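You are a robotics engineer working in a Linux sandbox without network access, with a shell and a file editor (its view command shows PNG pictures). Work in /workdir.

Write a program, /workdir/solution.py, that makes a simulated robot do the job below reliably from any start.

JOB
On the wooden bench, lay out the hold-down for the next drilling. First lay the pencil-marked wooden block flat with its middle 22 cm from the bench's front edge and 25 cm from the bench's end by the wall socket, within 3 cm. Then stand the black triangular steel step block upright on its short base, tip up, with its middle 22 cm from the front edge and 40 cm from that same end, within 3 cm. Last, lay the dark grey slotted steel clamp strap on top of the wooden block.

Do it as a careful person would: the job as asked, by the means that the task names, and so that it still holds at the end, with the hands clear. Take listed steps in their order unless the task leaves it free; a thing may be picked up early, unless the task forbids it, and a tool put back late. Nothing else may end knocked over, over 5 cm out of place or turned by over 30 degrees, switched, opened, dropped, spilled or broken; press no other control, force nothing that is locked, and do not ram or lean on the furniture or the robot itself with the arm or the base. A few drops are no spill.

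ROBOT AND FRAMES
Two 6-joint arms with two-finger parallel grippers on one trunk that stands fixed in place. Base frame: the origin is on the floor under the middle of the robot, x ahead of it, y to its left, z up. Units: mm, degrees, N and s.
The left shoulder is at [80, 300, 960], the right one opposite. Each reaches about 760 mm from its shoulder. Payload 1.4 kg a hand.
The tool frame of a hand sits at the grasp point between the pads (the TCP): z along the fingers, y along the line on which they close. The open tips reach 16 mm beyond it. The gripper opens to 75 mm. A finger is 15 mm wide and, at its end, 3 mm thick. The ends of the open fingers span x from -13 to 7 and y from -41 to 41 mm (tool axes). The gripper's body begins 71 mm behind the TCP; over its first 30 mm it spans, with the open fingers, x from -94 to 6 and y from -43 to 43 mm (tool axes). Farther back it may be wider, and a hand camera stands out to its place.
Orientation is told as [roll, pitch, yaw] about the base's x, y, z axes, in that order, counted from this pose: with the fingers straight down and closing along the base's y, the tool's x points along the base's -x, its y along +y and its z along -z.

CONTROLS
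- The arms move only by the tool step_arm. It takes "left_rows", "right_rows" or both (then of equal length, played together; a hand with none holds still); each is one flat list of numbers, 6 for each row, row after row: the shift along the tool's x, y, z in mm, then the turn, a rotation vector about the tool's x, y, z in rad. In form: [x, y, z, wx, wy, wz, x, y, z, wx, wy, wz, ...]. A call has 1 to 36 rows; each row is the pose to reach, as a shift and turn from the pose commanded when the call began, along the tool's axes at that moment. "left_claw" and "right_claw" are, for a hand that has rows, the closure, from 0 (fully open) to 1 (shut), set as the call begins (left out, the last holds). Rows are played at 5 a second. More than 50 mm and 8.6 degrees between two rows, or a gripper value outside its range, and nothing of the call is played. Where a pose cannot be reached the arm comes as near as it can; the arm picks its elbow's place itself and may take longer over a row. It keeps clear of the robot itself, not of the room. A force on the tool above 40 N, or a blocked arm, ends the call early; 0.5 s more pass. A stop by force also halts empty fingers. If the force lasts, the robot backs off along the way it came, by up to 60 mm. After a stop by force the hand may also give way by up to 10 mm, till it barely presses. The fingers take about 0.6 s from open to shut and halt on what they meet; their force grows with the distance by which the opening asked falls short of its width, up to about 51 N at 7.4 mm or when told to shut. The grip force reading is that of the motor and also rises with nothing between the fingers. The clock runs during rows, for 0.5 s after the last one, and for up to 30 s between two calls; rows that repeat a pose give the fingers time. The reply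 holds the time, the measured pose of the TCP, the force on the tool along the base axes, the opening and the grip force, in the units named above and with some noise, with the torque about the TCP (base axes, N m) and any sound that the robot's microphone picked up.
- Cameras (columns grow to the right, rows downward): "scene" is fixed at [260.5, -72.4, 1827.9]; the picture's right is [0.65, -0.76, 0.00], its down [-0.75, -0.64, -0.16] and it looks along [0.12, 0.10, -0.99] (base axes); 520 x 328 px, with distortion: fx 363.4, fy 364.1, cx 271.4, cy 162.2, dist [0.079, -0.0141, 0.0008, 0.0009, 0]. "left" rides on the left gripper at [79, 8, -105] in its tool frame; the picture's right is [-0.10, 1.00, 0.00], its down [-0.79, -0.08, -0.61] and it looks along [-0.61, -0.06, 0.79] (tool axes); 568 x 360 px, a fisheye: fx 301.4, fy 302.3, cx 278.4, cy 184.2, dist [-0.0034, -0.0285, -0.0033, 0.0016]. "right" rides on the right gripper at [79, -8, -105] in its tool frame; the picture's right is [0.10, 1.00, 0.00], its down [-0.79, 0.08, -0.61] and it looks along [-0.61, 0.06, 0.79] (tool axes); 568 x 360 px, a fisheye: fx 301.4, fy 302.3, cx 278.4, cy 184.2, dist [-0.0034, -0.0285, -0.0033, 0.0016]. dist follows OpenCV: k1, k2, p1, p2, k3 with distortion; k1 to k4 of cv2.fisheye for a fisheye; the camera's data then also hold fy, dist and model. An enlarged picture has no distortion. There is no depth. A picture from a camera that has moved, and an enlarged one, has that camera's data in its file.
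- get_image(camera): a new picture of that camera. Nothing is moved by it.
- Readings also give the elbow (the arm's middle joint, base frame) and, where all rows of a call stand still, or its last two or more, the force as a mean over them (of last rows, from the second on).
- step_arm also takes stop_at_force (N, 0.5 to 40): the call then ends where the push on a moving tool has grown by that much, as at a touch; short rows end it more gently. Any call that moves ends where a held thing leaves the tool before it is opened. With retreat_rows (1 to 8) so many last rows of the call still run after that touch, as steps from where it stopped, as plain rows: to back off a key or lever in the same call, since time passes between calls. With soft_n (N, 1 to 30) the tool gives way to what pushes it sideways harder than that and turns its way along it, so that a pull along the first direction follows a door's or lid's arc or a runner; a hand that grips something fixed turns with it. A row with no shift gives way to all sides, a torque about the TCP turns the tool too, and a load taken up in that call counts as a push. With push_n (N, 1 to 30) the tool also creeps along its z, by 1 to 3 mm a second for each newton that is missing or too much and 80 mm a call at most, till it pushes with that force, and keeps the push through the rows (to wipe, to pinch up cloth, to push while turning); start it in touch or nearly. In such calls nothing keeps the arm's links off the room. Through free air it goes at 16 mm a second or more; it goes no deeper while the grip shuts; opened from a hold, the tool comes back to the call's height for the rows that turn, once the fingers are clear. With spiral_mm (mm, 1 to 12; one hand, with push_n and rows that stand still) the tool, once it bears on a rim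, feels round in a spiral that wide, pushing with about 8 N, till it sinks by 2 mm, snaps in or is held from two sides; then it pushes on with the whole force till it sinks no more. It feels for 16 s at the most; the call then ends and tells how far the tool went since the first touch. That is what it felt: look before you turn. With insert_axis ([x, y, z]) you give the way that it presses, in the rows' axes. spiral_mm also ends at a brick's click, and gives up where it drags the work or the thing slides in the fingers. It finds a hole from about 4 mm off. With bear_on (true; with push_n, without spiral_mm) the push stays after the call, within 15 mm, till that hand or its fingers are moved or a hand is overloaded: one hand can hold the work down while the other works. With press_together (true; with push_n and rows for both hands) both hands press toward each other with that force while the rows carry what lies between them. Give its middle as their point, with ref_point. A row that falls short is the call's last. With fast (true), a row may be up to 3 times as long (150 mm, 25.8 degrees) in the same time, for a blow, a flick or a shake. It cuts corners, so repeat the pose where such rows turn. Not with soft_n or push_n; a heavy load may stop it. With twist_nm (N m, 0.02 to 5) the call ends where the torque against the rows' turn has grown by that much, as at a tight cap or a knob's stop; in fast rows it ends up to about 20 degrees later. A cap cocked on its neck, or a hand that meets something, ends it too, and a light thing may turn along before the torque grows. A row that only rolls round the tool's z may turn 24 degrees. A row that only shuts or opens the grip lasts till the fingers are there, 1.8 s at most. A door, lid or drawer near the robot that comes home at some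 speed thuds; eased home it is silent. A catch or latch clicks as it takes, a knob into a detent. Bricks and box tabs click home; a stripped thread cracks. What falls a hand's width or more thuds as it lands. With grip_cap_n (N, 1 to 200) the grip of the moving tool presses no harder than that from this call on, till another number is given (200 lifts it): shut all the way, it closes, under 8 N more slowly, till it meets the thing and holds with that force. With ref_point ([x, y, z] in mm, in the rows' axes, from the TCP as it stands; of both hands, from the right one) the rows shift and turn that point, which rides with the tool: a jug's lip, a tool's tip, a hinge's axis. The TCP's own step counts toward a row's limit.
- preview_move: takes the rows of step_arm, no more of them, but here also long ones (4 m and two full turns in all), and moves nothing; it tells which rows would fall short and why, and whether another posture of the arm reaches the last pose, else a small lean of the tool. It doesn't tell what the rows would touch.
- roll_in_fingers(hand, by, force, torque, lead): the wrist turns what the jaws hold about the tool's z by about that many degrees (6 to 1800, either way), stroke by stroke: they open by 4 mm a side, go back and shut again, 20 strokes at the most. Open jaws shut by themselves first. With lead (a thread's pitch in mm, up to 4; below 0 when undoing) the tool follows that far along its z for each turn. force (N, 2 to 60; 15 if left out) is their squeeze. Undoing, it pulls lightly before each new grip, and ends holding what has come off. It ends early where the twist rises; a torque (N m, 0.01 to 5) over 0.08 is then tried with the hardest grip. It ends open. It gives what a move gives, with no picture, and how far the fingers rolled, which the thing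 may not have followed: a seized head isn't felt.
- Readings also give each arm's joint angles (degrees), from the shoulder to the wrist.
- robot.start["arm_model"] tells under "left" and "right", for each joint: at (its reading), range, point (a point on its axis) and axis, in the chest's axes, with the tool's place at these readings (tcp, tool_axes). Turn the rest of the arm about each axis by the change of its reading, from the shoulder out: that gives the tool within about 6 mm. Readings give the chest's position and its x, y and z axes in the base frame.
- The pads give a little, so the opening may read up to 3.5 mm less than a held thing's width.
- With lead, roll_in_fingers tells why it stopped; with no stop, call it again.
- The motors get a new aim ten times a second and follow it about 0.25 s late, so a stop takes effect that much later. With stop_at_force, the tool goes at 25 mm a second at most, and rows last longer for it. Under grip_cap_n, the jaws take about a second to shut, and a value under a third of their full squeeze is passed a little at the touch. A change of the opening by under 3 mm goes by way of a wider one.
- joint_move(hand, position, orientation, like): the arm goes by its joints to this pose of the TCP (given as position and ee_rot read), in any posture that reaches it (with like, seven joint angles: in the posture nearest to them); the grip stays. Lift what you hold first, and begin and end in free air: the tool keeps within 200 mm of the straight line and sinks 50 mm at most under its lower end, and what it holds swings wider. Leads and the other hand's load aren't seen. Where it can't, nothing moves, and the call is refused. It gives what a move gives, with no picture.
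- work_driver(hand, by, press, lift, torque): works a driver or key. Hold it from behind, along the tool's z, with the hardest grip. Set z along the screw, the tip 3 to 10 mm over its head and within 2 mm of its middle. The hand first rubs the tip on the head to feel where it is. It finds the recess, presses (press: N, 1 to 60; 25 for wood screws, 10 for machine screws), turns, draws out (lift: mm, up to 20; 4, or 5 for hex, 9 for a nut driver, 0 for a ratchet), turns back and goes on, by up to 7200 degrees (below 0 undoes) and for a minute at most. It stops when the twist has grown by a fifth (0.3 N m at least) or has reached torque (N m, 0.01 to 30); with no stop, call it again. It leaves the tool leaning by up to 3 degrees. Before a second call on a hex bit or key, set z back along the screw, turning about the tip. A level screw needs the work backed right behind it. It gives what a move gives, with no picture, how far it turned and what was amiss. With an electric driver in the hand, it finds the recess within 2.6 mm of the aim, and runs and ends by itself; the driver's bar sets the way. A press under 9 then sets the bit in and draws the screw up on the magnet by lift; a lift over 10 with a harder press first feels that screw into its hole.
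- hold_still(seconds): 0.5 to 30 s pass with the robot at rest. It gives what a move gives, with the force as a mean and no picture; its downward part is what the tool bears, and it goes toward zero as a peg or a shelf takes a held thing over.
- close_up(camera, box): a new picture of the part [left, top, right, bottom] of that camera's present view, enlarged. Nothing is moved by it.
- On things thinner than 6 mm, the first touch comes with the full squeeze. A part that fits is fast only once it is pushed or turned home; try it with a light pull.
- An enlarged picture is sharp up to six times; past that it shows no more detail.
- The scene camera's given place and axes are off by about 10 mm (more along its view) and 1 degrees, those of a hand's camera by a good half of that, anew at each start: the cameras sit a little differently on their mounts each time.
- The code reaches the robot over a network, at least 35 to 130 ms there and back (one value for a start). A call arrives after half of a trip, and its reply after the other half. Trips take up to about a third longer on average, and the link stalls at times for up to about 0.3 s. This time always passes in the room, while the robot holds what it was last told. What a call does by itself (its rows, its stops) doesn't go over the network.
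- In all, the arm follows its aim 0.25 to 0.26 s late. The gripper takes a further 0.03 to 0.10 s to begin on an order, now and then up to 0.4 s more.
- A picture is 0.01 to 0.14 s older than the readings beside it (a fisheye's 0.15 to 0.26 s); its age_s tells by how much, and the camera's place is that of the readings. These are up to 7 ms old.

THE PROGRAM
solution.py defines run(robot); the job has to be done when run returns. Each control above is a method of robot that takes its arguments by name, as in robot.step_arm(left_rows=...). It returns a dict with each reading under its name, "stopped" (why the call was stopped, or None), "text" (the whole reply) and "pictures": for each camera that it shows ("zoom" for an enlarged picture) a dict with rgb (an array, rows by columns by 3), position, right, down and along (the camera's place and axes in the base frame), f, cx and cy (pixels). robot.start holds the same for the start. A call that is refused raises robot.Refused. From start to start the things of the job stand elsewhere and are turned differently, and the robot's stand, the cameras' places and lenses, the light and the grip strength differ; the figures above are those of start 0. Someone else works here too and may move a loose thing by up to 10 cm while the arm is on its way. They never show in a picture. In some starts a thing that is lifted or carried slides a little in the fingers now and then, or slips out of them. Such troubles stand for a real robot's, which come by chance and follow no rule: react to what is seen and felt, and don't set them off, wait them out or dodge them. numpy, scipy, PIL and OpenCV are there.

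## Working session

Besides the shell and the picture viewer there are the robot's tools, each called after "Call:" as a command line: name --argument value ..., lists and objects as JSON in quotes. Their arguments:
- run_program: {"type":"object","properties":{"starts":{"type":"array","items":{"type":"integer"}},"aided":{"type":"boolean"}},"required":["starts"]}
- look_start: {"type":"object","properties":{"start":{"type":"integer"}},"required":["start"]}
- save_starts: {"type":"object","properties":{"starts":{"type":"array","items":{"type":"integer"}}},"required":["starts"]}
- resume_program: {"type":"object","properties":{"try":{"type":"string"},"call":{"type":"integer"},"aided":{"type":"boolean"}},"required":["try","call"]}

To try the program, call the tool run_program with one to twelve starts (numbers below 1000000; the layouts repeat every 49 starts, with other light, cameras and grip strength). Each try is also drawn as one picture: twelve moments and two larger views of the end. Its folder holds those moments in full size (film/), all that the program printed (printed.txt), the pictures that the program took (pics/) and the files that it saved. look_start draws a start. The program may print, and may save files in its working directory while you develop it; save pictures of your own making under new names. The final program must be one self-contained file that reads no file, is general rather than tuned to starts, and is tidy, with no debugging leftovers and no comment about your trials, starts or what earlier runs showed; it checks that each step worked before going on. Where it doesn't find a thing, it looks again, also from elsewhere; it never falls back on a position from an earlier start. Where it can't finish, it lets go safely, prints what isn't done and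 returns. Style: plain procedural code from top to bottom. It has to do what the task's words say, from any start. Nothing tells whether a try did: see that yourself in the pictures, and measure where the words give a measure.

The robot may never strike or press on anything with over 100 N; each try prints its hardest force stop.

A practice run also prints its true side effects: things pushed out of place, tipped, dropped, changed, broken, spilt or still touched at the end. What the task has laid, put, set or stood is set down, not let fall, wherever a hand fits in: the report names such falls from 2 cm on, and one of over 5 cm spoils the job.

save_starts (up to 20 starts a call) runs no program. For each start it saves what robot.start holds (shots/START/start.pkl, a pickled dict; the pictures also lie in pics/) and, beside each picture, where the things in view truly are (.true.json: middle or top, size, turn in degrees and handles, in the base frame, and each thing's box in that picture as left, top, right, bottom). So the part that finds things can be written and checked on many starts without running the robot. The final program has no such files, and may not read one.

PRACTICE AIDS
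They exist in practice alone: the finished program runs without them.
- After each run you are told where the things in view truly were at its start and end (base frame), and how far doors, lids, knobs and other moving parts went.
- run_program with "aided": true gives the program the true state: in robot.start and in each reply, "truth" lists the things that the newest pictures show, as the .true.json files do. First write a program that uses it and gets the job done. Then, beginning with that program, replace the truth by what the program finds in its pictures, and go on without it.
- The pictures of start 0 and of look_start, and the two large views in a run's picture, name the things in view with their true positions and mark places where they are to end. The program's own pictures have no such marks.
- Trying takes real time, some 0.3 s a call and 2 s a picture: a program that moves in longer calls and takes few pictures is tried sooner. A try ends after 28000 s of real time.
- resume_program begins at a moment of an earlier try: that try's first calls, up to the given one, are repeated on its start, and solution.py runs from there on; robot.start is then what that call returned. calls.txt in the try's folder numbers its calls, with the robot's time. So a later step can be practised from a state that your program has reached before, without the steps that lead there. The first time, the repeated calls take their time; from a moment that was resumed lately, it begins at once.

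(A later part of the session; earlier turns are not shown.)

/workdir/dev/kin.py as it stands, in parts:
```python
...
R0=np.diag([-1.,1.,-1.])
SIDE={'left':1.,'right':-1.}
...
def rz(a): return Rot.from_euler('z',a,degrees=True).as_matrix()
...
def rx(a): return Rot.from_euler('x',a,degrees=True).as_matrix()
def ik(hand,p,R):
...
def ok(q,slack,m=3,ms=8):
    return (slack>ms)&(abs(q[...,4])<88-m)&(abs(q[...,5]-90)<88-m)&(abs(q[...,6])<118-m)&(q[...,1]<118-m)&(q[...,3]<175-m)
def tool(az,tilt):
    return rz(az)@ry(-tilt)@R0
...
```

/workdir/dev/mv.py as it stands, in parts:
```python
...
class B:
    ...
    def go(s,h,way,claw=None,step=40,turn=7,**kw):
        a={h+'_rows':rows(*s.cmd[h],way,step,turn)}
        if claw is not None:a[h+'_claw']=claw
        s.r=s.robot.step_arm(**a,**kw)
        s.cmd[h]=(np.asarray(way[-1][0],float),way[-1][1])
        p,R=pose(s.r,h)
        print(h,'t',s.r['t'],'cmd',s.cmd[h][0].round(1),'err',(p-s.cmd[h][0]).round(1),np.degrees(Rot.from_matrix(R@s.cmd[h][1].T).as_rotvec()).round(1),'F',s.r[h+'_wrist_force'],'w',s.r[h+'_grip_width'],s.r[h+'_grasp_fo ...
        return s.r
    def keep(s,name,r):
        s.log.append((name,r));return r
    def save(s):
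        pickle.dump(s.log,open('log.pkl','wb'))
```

View /workdir/runs/005_start0/film.png

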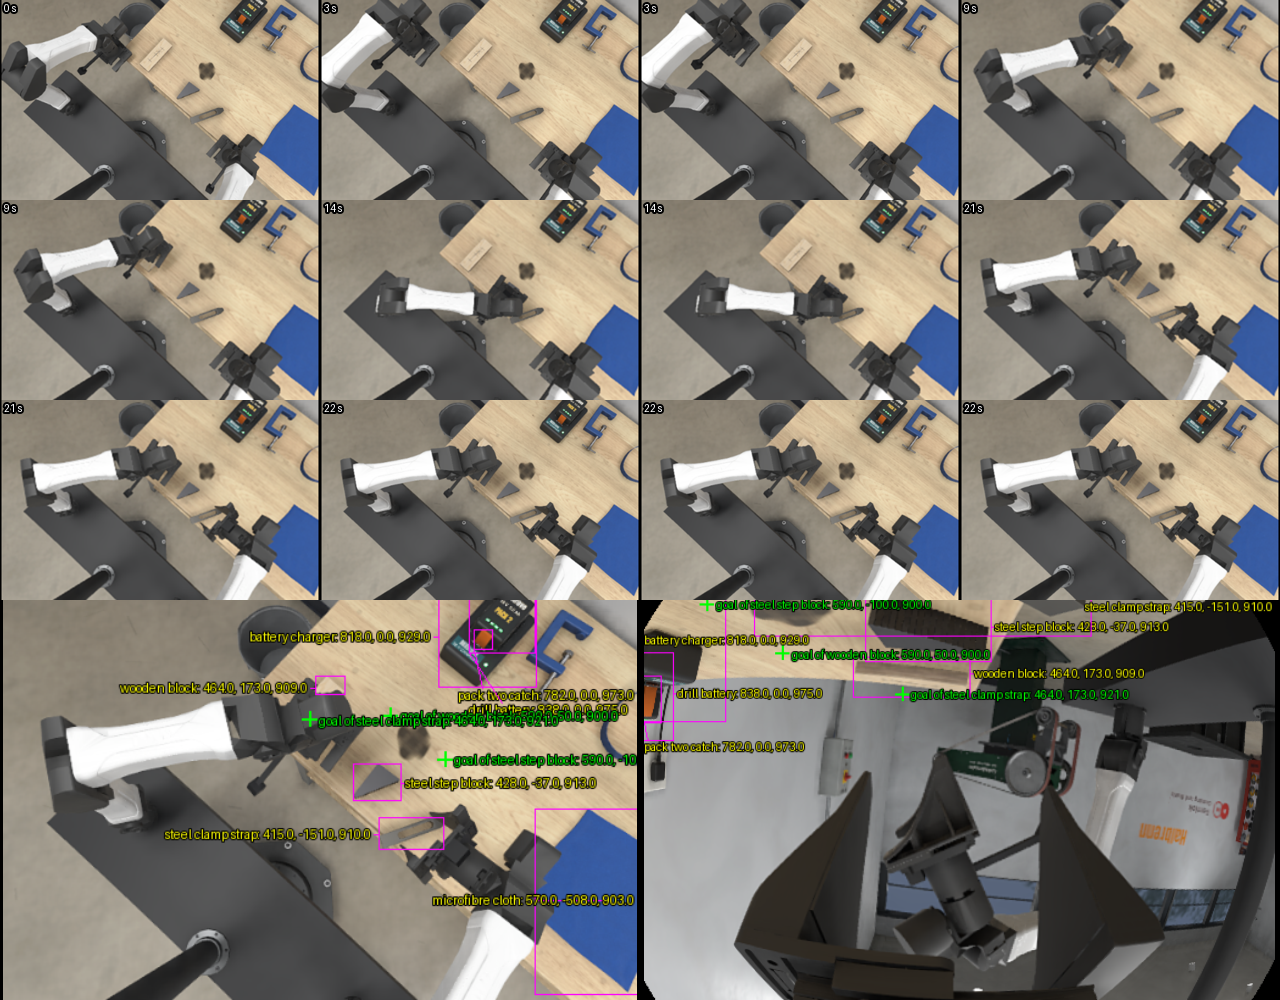

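View /tmp/a.png

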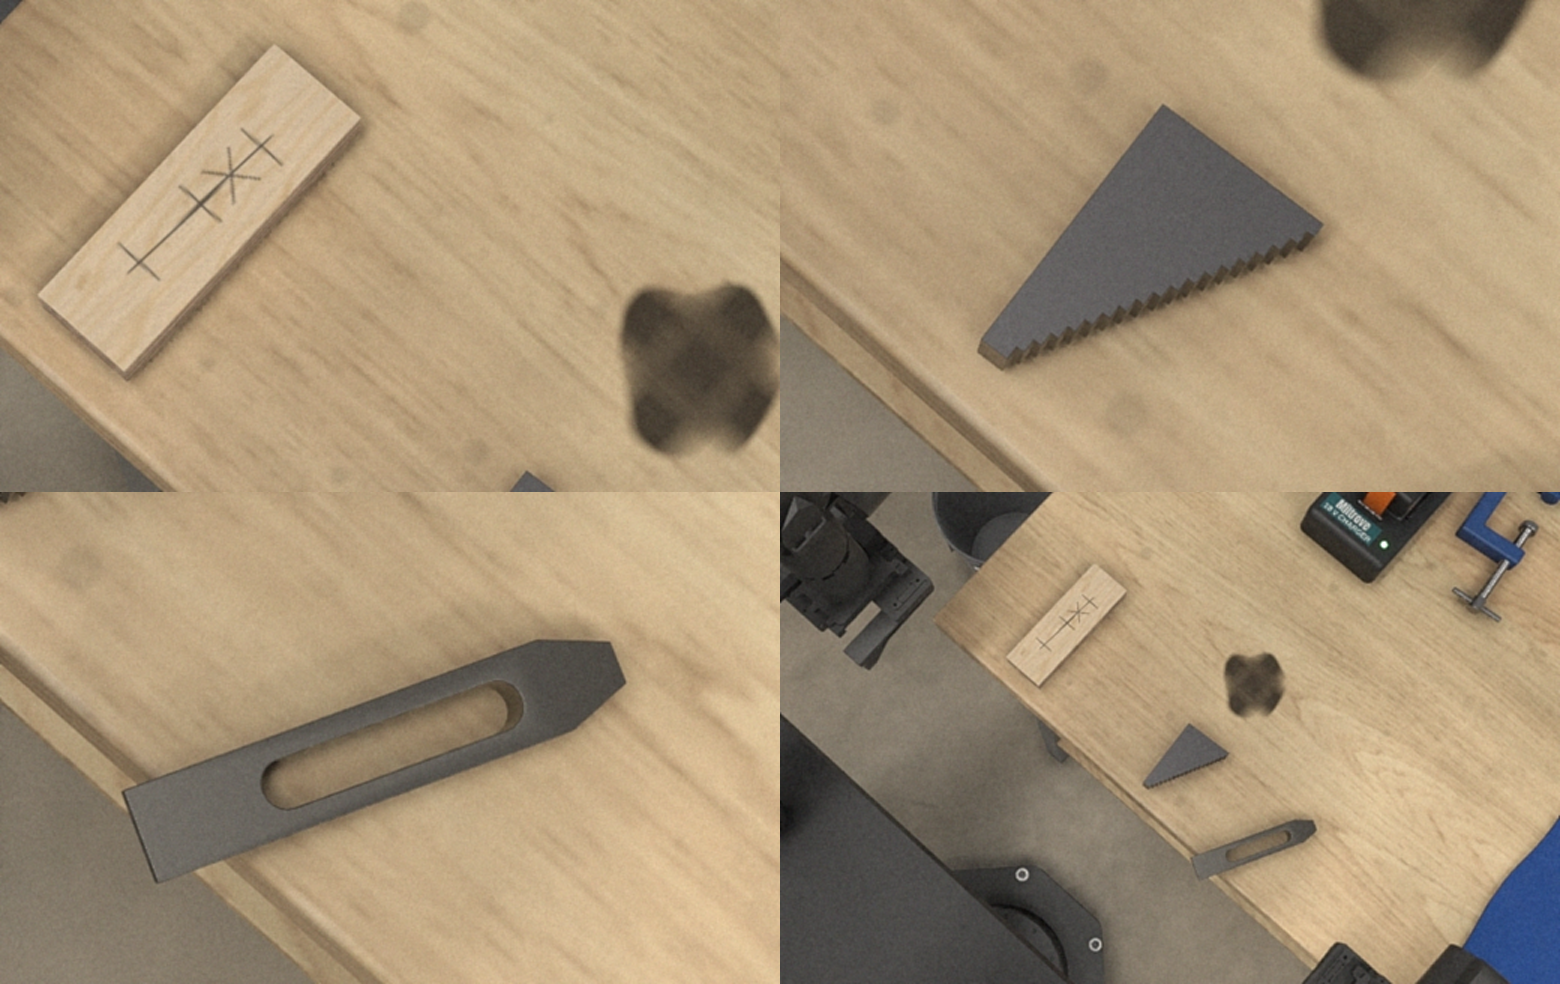

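View /tmp/b.png

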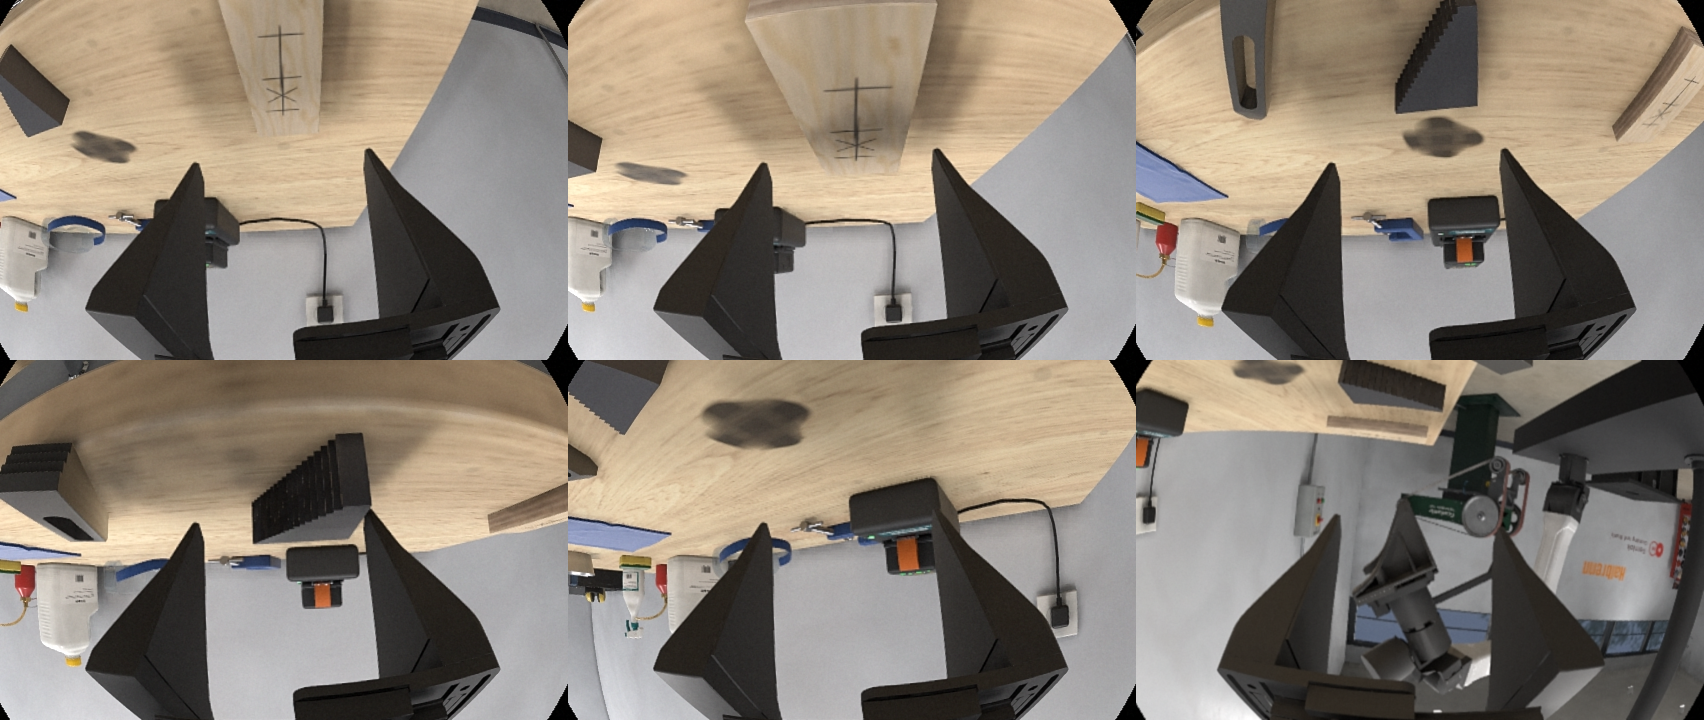

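```bash
cd /workdir/dev; cat > vis.py <<'E'
import numpy as np,cv2
from scipy.spatial.transform import Rotation as Rot
def cam_axes(pic):
    u,_,v=np.linalg.svd(np.stack([pic['right'],pic['down'],pic['along']],1)); return u@v
def project(pic,pts,pose=None):
    c,A=pose if pose is not None else (pic['position'],cam_axes(pic))
    q=(np.asarray(pts,float)-c)@A
    k=pic.get('dist')
    if pic.get('model')=='fisheye':
        r=np.hypot(q[...,0],q[...,1])+1e-9; t=np.arctan2(r,q[...,2]); t=np.minimum(t,1.35); t2=t*t
        s=t*(1+t2*(k[0]+t2*(k[1]+t2*(k[2]+t2*k[3]))))/r
        x,y=q[...,0]*s,q[...,1]*s
    else:
        z=np.maximum(q[...,2],1e-3); x,y=q[...,0]/z,q[...,1]/z
        if k is not None:
            r2=np.minimum(x*x+y*y,3); s=1+r2*(k[0]+r2*(k[1]+r2*k[4]))
            x,y=x*s+2*k[2]*x*y+k[3]*(r2+2*x*x),y*s+k[2]*(r2+2*y*y)+2*k[3]*x*y
    return np.stack([pic['f']*x+pic['cx'],pic.get('fy',pic['f'])*y+pic['cy']],-1)
def ortho(pic,x0,x1,y0,y1,res,z=900,pose=None):
    X,Y=np.meshgrid(np.arange(x0,x1,res),np.arange(y0,y1,res),indexing='ij')
    uv=project(pic,np.stack([X,Y,0*X+z],-1),pose).astype(np.float32)
    return cv2.remap(pic['rgb'],uv[...,0],uv[...,1],cv2.INTER_LINEAR)
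E
python3 -c "
from vis import *
import pickle
L=dict(pickle.load(open('../runs/005_start0/log.pkl','rb')))
print({k:list(v['pictures']) for k,v in L.items()})
ims=[ortho(L['z4']['pictures']['zoom'],330,730,-200,320,1)]+[ortho(L[k]['pictures']['left'],330,730,-200,320,1) for k in ['l0','l1','l2','l3','l4']]
cv2.imwrite('/tmp/a.png',np.vstack([np.hstack(ims[:3]),np.hstack(ims[3:])])[...,::-1])
r=L['r']['pictures']['right']['rgb'][100:330,180:420]
cv2.imwrite('/tmp/b.png',cv2.resize((255*(r/255.)**0.55).astype(np.uint8),None,fx=3.5,fy=3.5,interpolation=cv2.INTER_CUBIC)[::-1,::-1,::-1])
print(L['l0'].get('truth'))
"
```

```text
{'start': ['scene', 'right', 'left'], 'scene': ['scene'], 'z1': ['zoom'], 'z2': ['zoom'], 'z3': ['zoom'], 'z4': ['zoom'], 'l0': ['left'], 'l1': ['left'], 'l2': ['left'], 'l3': ['left'], 'l4': ['left'], 'lz': ['zoom'], 'r': ['right'], 'scene2': ['scene']}
[{'name': 'wooden block', 'centre': [464.0, 173.0, 909.0], 'size': [150.0, 50.0, 18.0], 'yaw': 0.0, 'tilt': 0, 'foot_top_z': [900.0, 918.0]}, {'name': 'side bench top', 'top': [693.0, -450.0, 900.0], 'size': [1488.0, 638.0], 'yaw': -90.0}, {'name': 'steel step block', 'centre': [428.0, -37.0, 913.0], 'size': [25.0, 56.0, 84.0], 'yaw': -176.0, 'tilt': 90, 'foot_top_z': [900.0, 925.0]}, {'name': 'steel clamp strap', 'centre': [415.0, -151.0, 910.0], 'size': [27.0, 144.0, 20.0], 'yaw': -118.0, 'tilt': 0, 'foot_top_z': [900.0, 920.0]}, {'name': 'microfibre cloth', 'centre': [570.0, -508.0, 903.0], 'corners': [[684.0, -383.0, 903.0], [440.0, -395.0, 904.0], [451.0, -642.0, 903.0], [694.0, -629.0, 904.0]], 'top_z': 905.0, 'own_corners': [[451.0, -642.0, 903.0], [694.0, -629.0, 904.0], [684.0, -383.0, 903.0], [440.0, -395.0, 904.0]], 'lies_open': 1.0}, {'name': 'pack two catch', 'centre': [782.0, 0.0, 973.0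], 'handles': [[778.0, 0.0, 969.0]], 'moves': 'turns', 'axis': [0.0, -1.0, 0.0], 'pivot': [784.0, 0.0, 993.0], 'now': -0.0, 'shut_open': [0.0, 9.0]}, {'name': 'left side bench drawer', 'centre': [566.0, -121.0, 778.0], 'handles': [[384.0, -121.0, 798.0]], 'moves': 'slides', 'axis': [-1.0, 0.0, 0.0], 'now': 0.0, 'shut_open': [0.0, 415.0]}, {'name': 'battery charger', 'centre': [818.0, 0.0, 929.0], 'size': [110.0, 170.0, 58.0], 'yaw': -90.0, 'tilt': 0, 'foot_top_z': [900.0, 958.0]}, {'name': 'drill battery', 'centre': [838.0, 0.0, 975.0], 'size': [66.0, 104.0, 46.0], 'yaw': -90.0, 'tilt': 0, 'foot_top_z': [952.0, 998.0]}]
```

View /tmp/a.png

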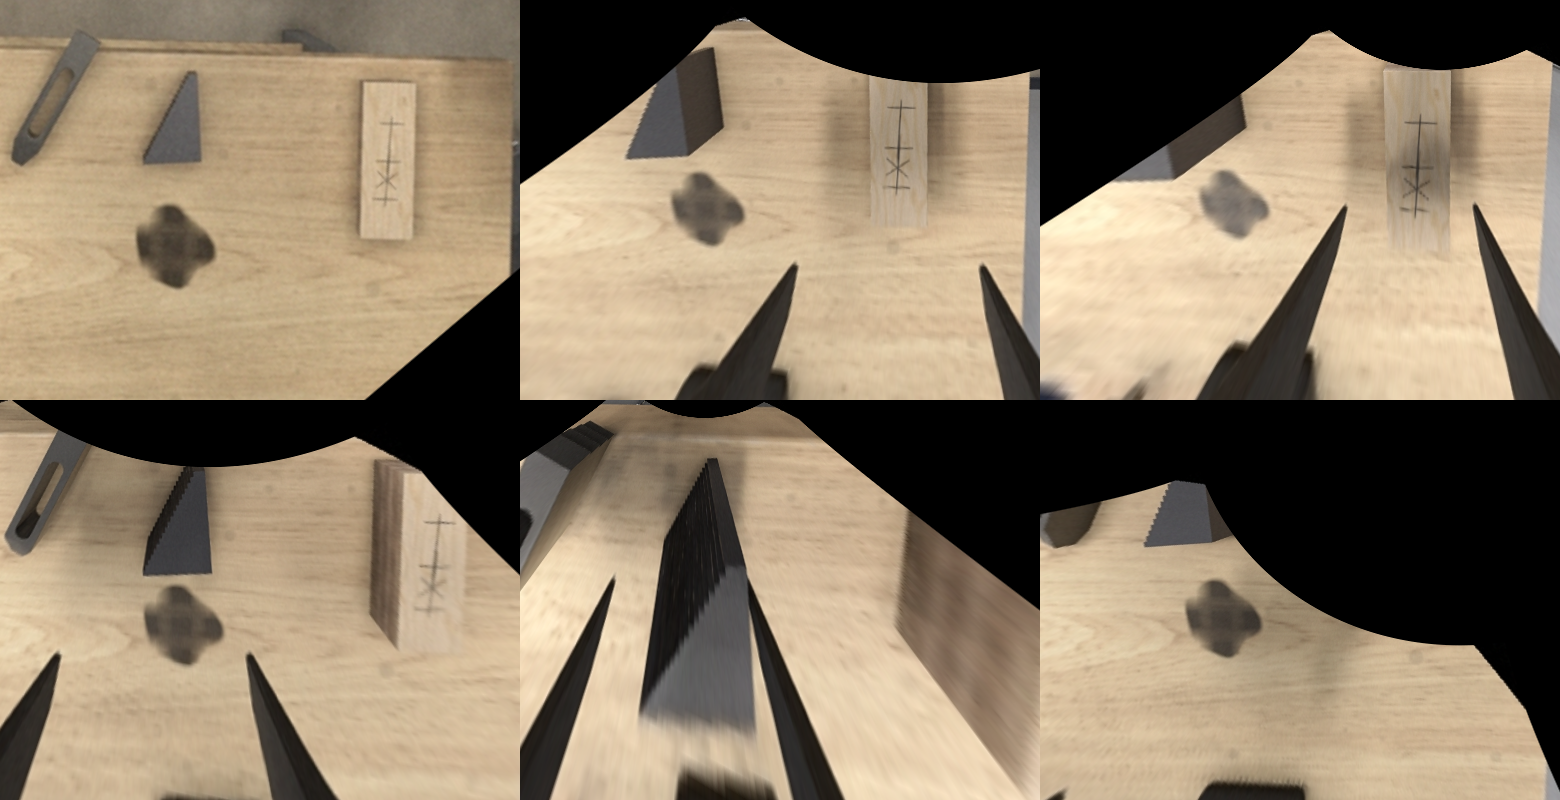

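View /tmp/b.png

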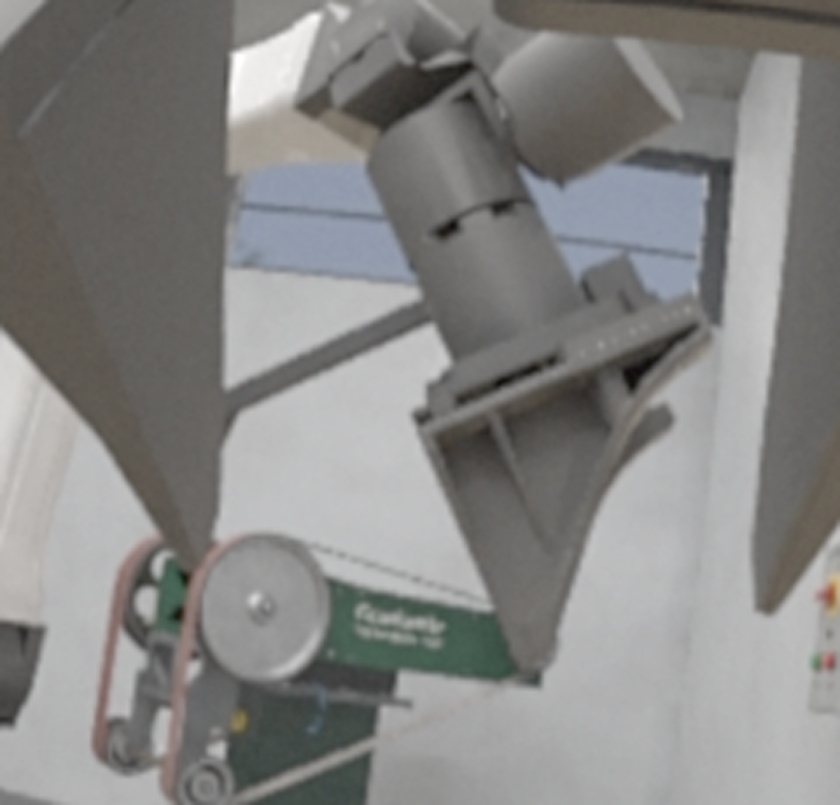

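```bash
cd /workdir/dev; cat >> kin.py <<'E'
def fk(hand,q):
    s=SIDE[hand]; q=np.radians(q)
    az=-s*q[0]; f=q[1]+q[3]-np.radians(13.76); pitch=q[1]+q[3]+q[4]
    r=20+264*np.sin(q[1])+252.2*np.sin(f)+74*np.sin(pitch); z=264*np.cos(q[1])+252.2*np.cos(f)+74*np.cos(pitch)
    R=Rot.from_euler('ZYXZ',[az,pitch,-s*(q[5]-np.pi/2),-s*q[6]]).as_matrix()
    w=np.array([60+r*np.cos(az),300*s+r*np.sin(az),960+z])
    return w+166.3*R[:,2]+44*R[:,0],R
E
python3 -c "
from kin import *
import pickle,glob
for h in SIDE:
    p=np.array([500,50,950.]);R=tool(20,35)@rx(10)
    q,s=ik(h,p,R);print(q,fk(h,q)[0],abs(fk(h,q)[1]-R).max())
L=dict(pickle.load(open('../runs/005_start0/log.pkl','rb')))
for i in [11,16,19,21,33,45,25]:
    s=pickle.load(open(f'../shots/{i}/start.pkl','rb'));print(i,s['left_position'],s['right_position'],s['left_ee_rot'],s['chest position'])
print(L['l0'].keys())
"
cat >> mv.py <<'E'
    def jgo(s,h,p,R,claw=None):
        qa=ik(h,*s.cmd[h])[0];qb,sl=ik(h,np.array(p,float),R)
        if not ok(qb,sl): print('UNREACH',h,p,qb.round(),sl); return None
        n=int(abs(qb-qa).max()/5)+1
        way=[fk(h,qa+(qb-qa)*k/n) for k in range(1,n+1)]
        for i in range(0,n,14): s.go(h,way[i:i+14],claw,step=48,turn=8.4)
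        return s.r
    def park(s,h):
        s.jgo(h,(60+200*np.cos(1.15),SIDE[h]*(300+200*np.sin(1.15)),1020),tool(SIDE[h]*66,10))
def truth(r): return {t['name']:t for t in r['truth']}
E
cat > ../solution.py <<'E'
import sys,os
sys.path.insert(0,'/workdir/dev')
from mv import *
from vis import *
def run(robot):
    b=B(robot)
    b.keep('start',robot.start)
    T=truth(robot.start)
    for h,s in SIDE.items():
        p=b.cmd[h][0]
        b.go(h,[(p+[-25,0,15],R0),(p+[-40,0,120],R0)])
        b.park(h)
    sc=b.keep('scene',robot.get_image(camera='scene'))['pictures']['scene']
    X,Y=np.meshgrid(np.arange(300,820,20),np.arange(-440,400,20))
    uv=project(sc,np.stack([X,Y,0*X+900],-1)).reshape(-1,2)
    for i in range(3):
        for j in range(3):
            box=[i*168,j*106,i*168+184,j*106+116]
            if ((uv>box[:2])&(uv<box[2:])).all(1).sum()>15:
                b.keep('tile%d%d'%(i,j),robot.close_up(camera='scene',box=box))
    top=T['side bench top'];yaw=top['yaw']+90
    corner=np.array(top['top'])+rz(yaw)@[-323,750,0]
    def at(d,e): return corner+rz(yaw)@[d,-e,0]
    W,S,C=[np.array(T[k]['centre']) for k in('wooden block','steel step block','steel clamp strap')]
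    def rad(h,p): return np.degrees(np.arctan2(p[1]-300*SIDE[h],p[0]-60))
    n=0
    def shot(h,p,z,az,tilt):
        nonlocal n
        if b.jgo(h,(p[0],p[1],z),tool(az,tilt)) is None: return
        robot.hold_still(seconds=.5)
        b.keep('h%d'%n,robot.get_image(camera=h)); n+=1
    h='left'
    shot(h,at(60,120),1060,rad(h,at(60,120)),25)
    shot(h,W,1000,yaw,35)
    shot(h,at(200,240),1000,rad(h,at(220,250)),45)
    shot(h,S,1030,yaw,30)
    shot(h,S,990,yaw,45)
    b.jgo(h,(350,250,1060),tool(0,30));b.park(h)
    h='right'
    b.jgo(h,(350,-250,1060),tool(0,30))
    shot(h,at(60,480),1060,rad(h,at(60,480)),30)
    ca=(T['steel clamp strap']['yaw']+90-rad(h,C)+90)%180-90+rad(h,C)
    shot(h,C,1000,ca,40)
    shot(h,at(200,410),1020,rad(h,at(220,400)),50)
    shot(h,S,990,yaw,45)
    b.save()
E
```

```text
Traceback (most recent call last):
  File "<string>", line 6, in <module>
    q,s=ik(h,p,R);print(q,fk(h,q)[0],abs(fk(h,q)[1]-R).max())
                          ~~^^^^^
  File "/workdir/dev/kin.py", line 51, in fk
    R=Rot.from_euler('ZYXZ',[az,pitch,-s*(q[5]-np.pi/2),-s*q[6]]).as_matrix()
      ~~~~~~~~~~~~~~^^^^^^^^^^^^^^^^^^^^^^^^^^^^^^^^^^^^^^^^^^^^^
  File "scipy/spatial/transform/_rotation.pyx", line 1413, in scipy.spatial.transform._rotation.Rotation.from_euler
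ValueError: Expected axis specification to be a non-empty string of upto 3 characters, got ZYXZ
```

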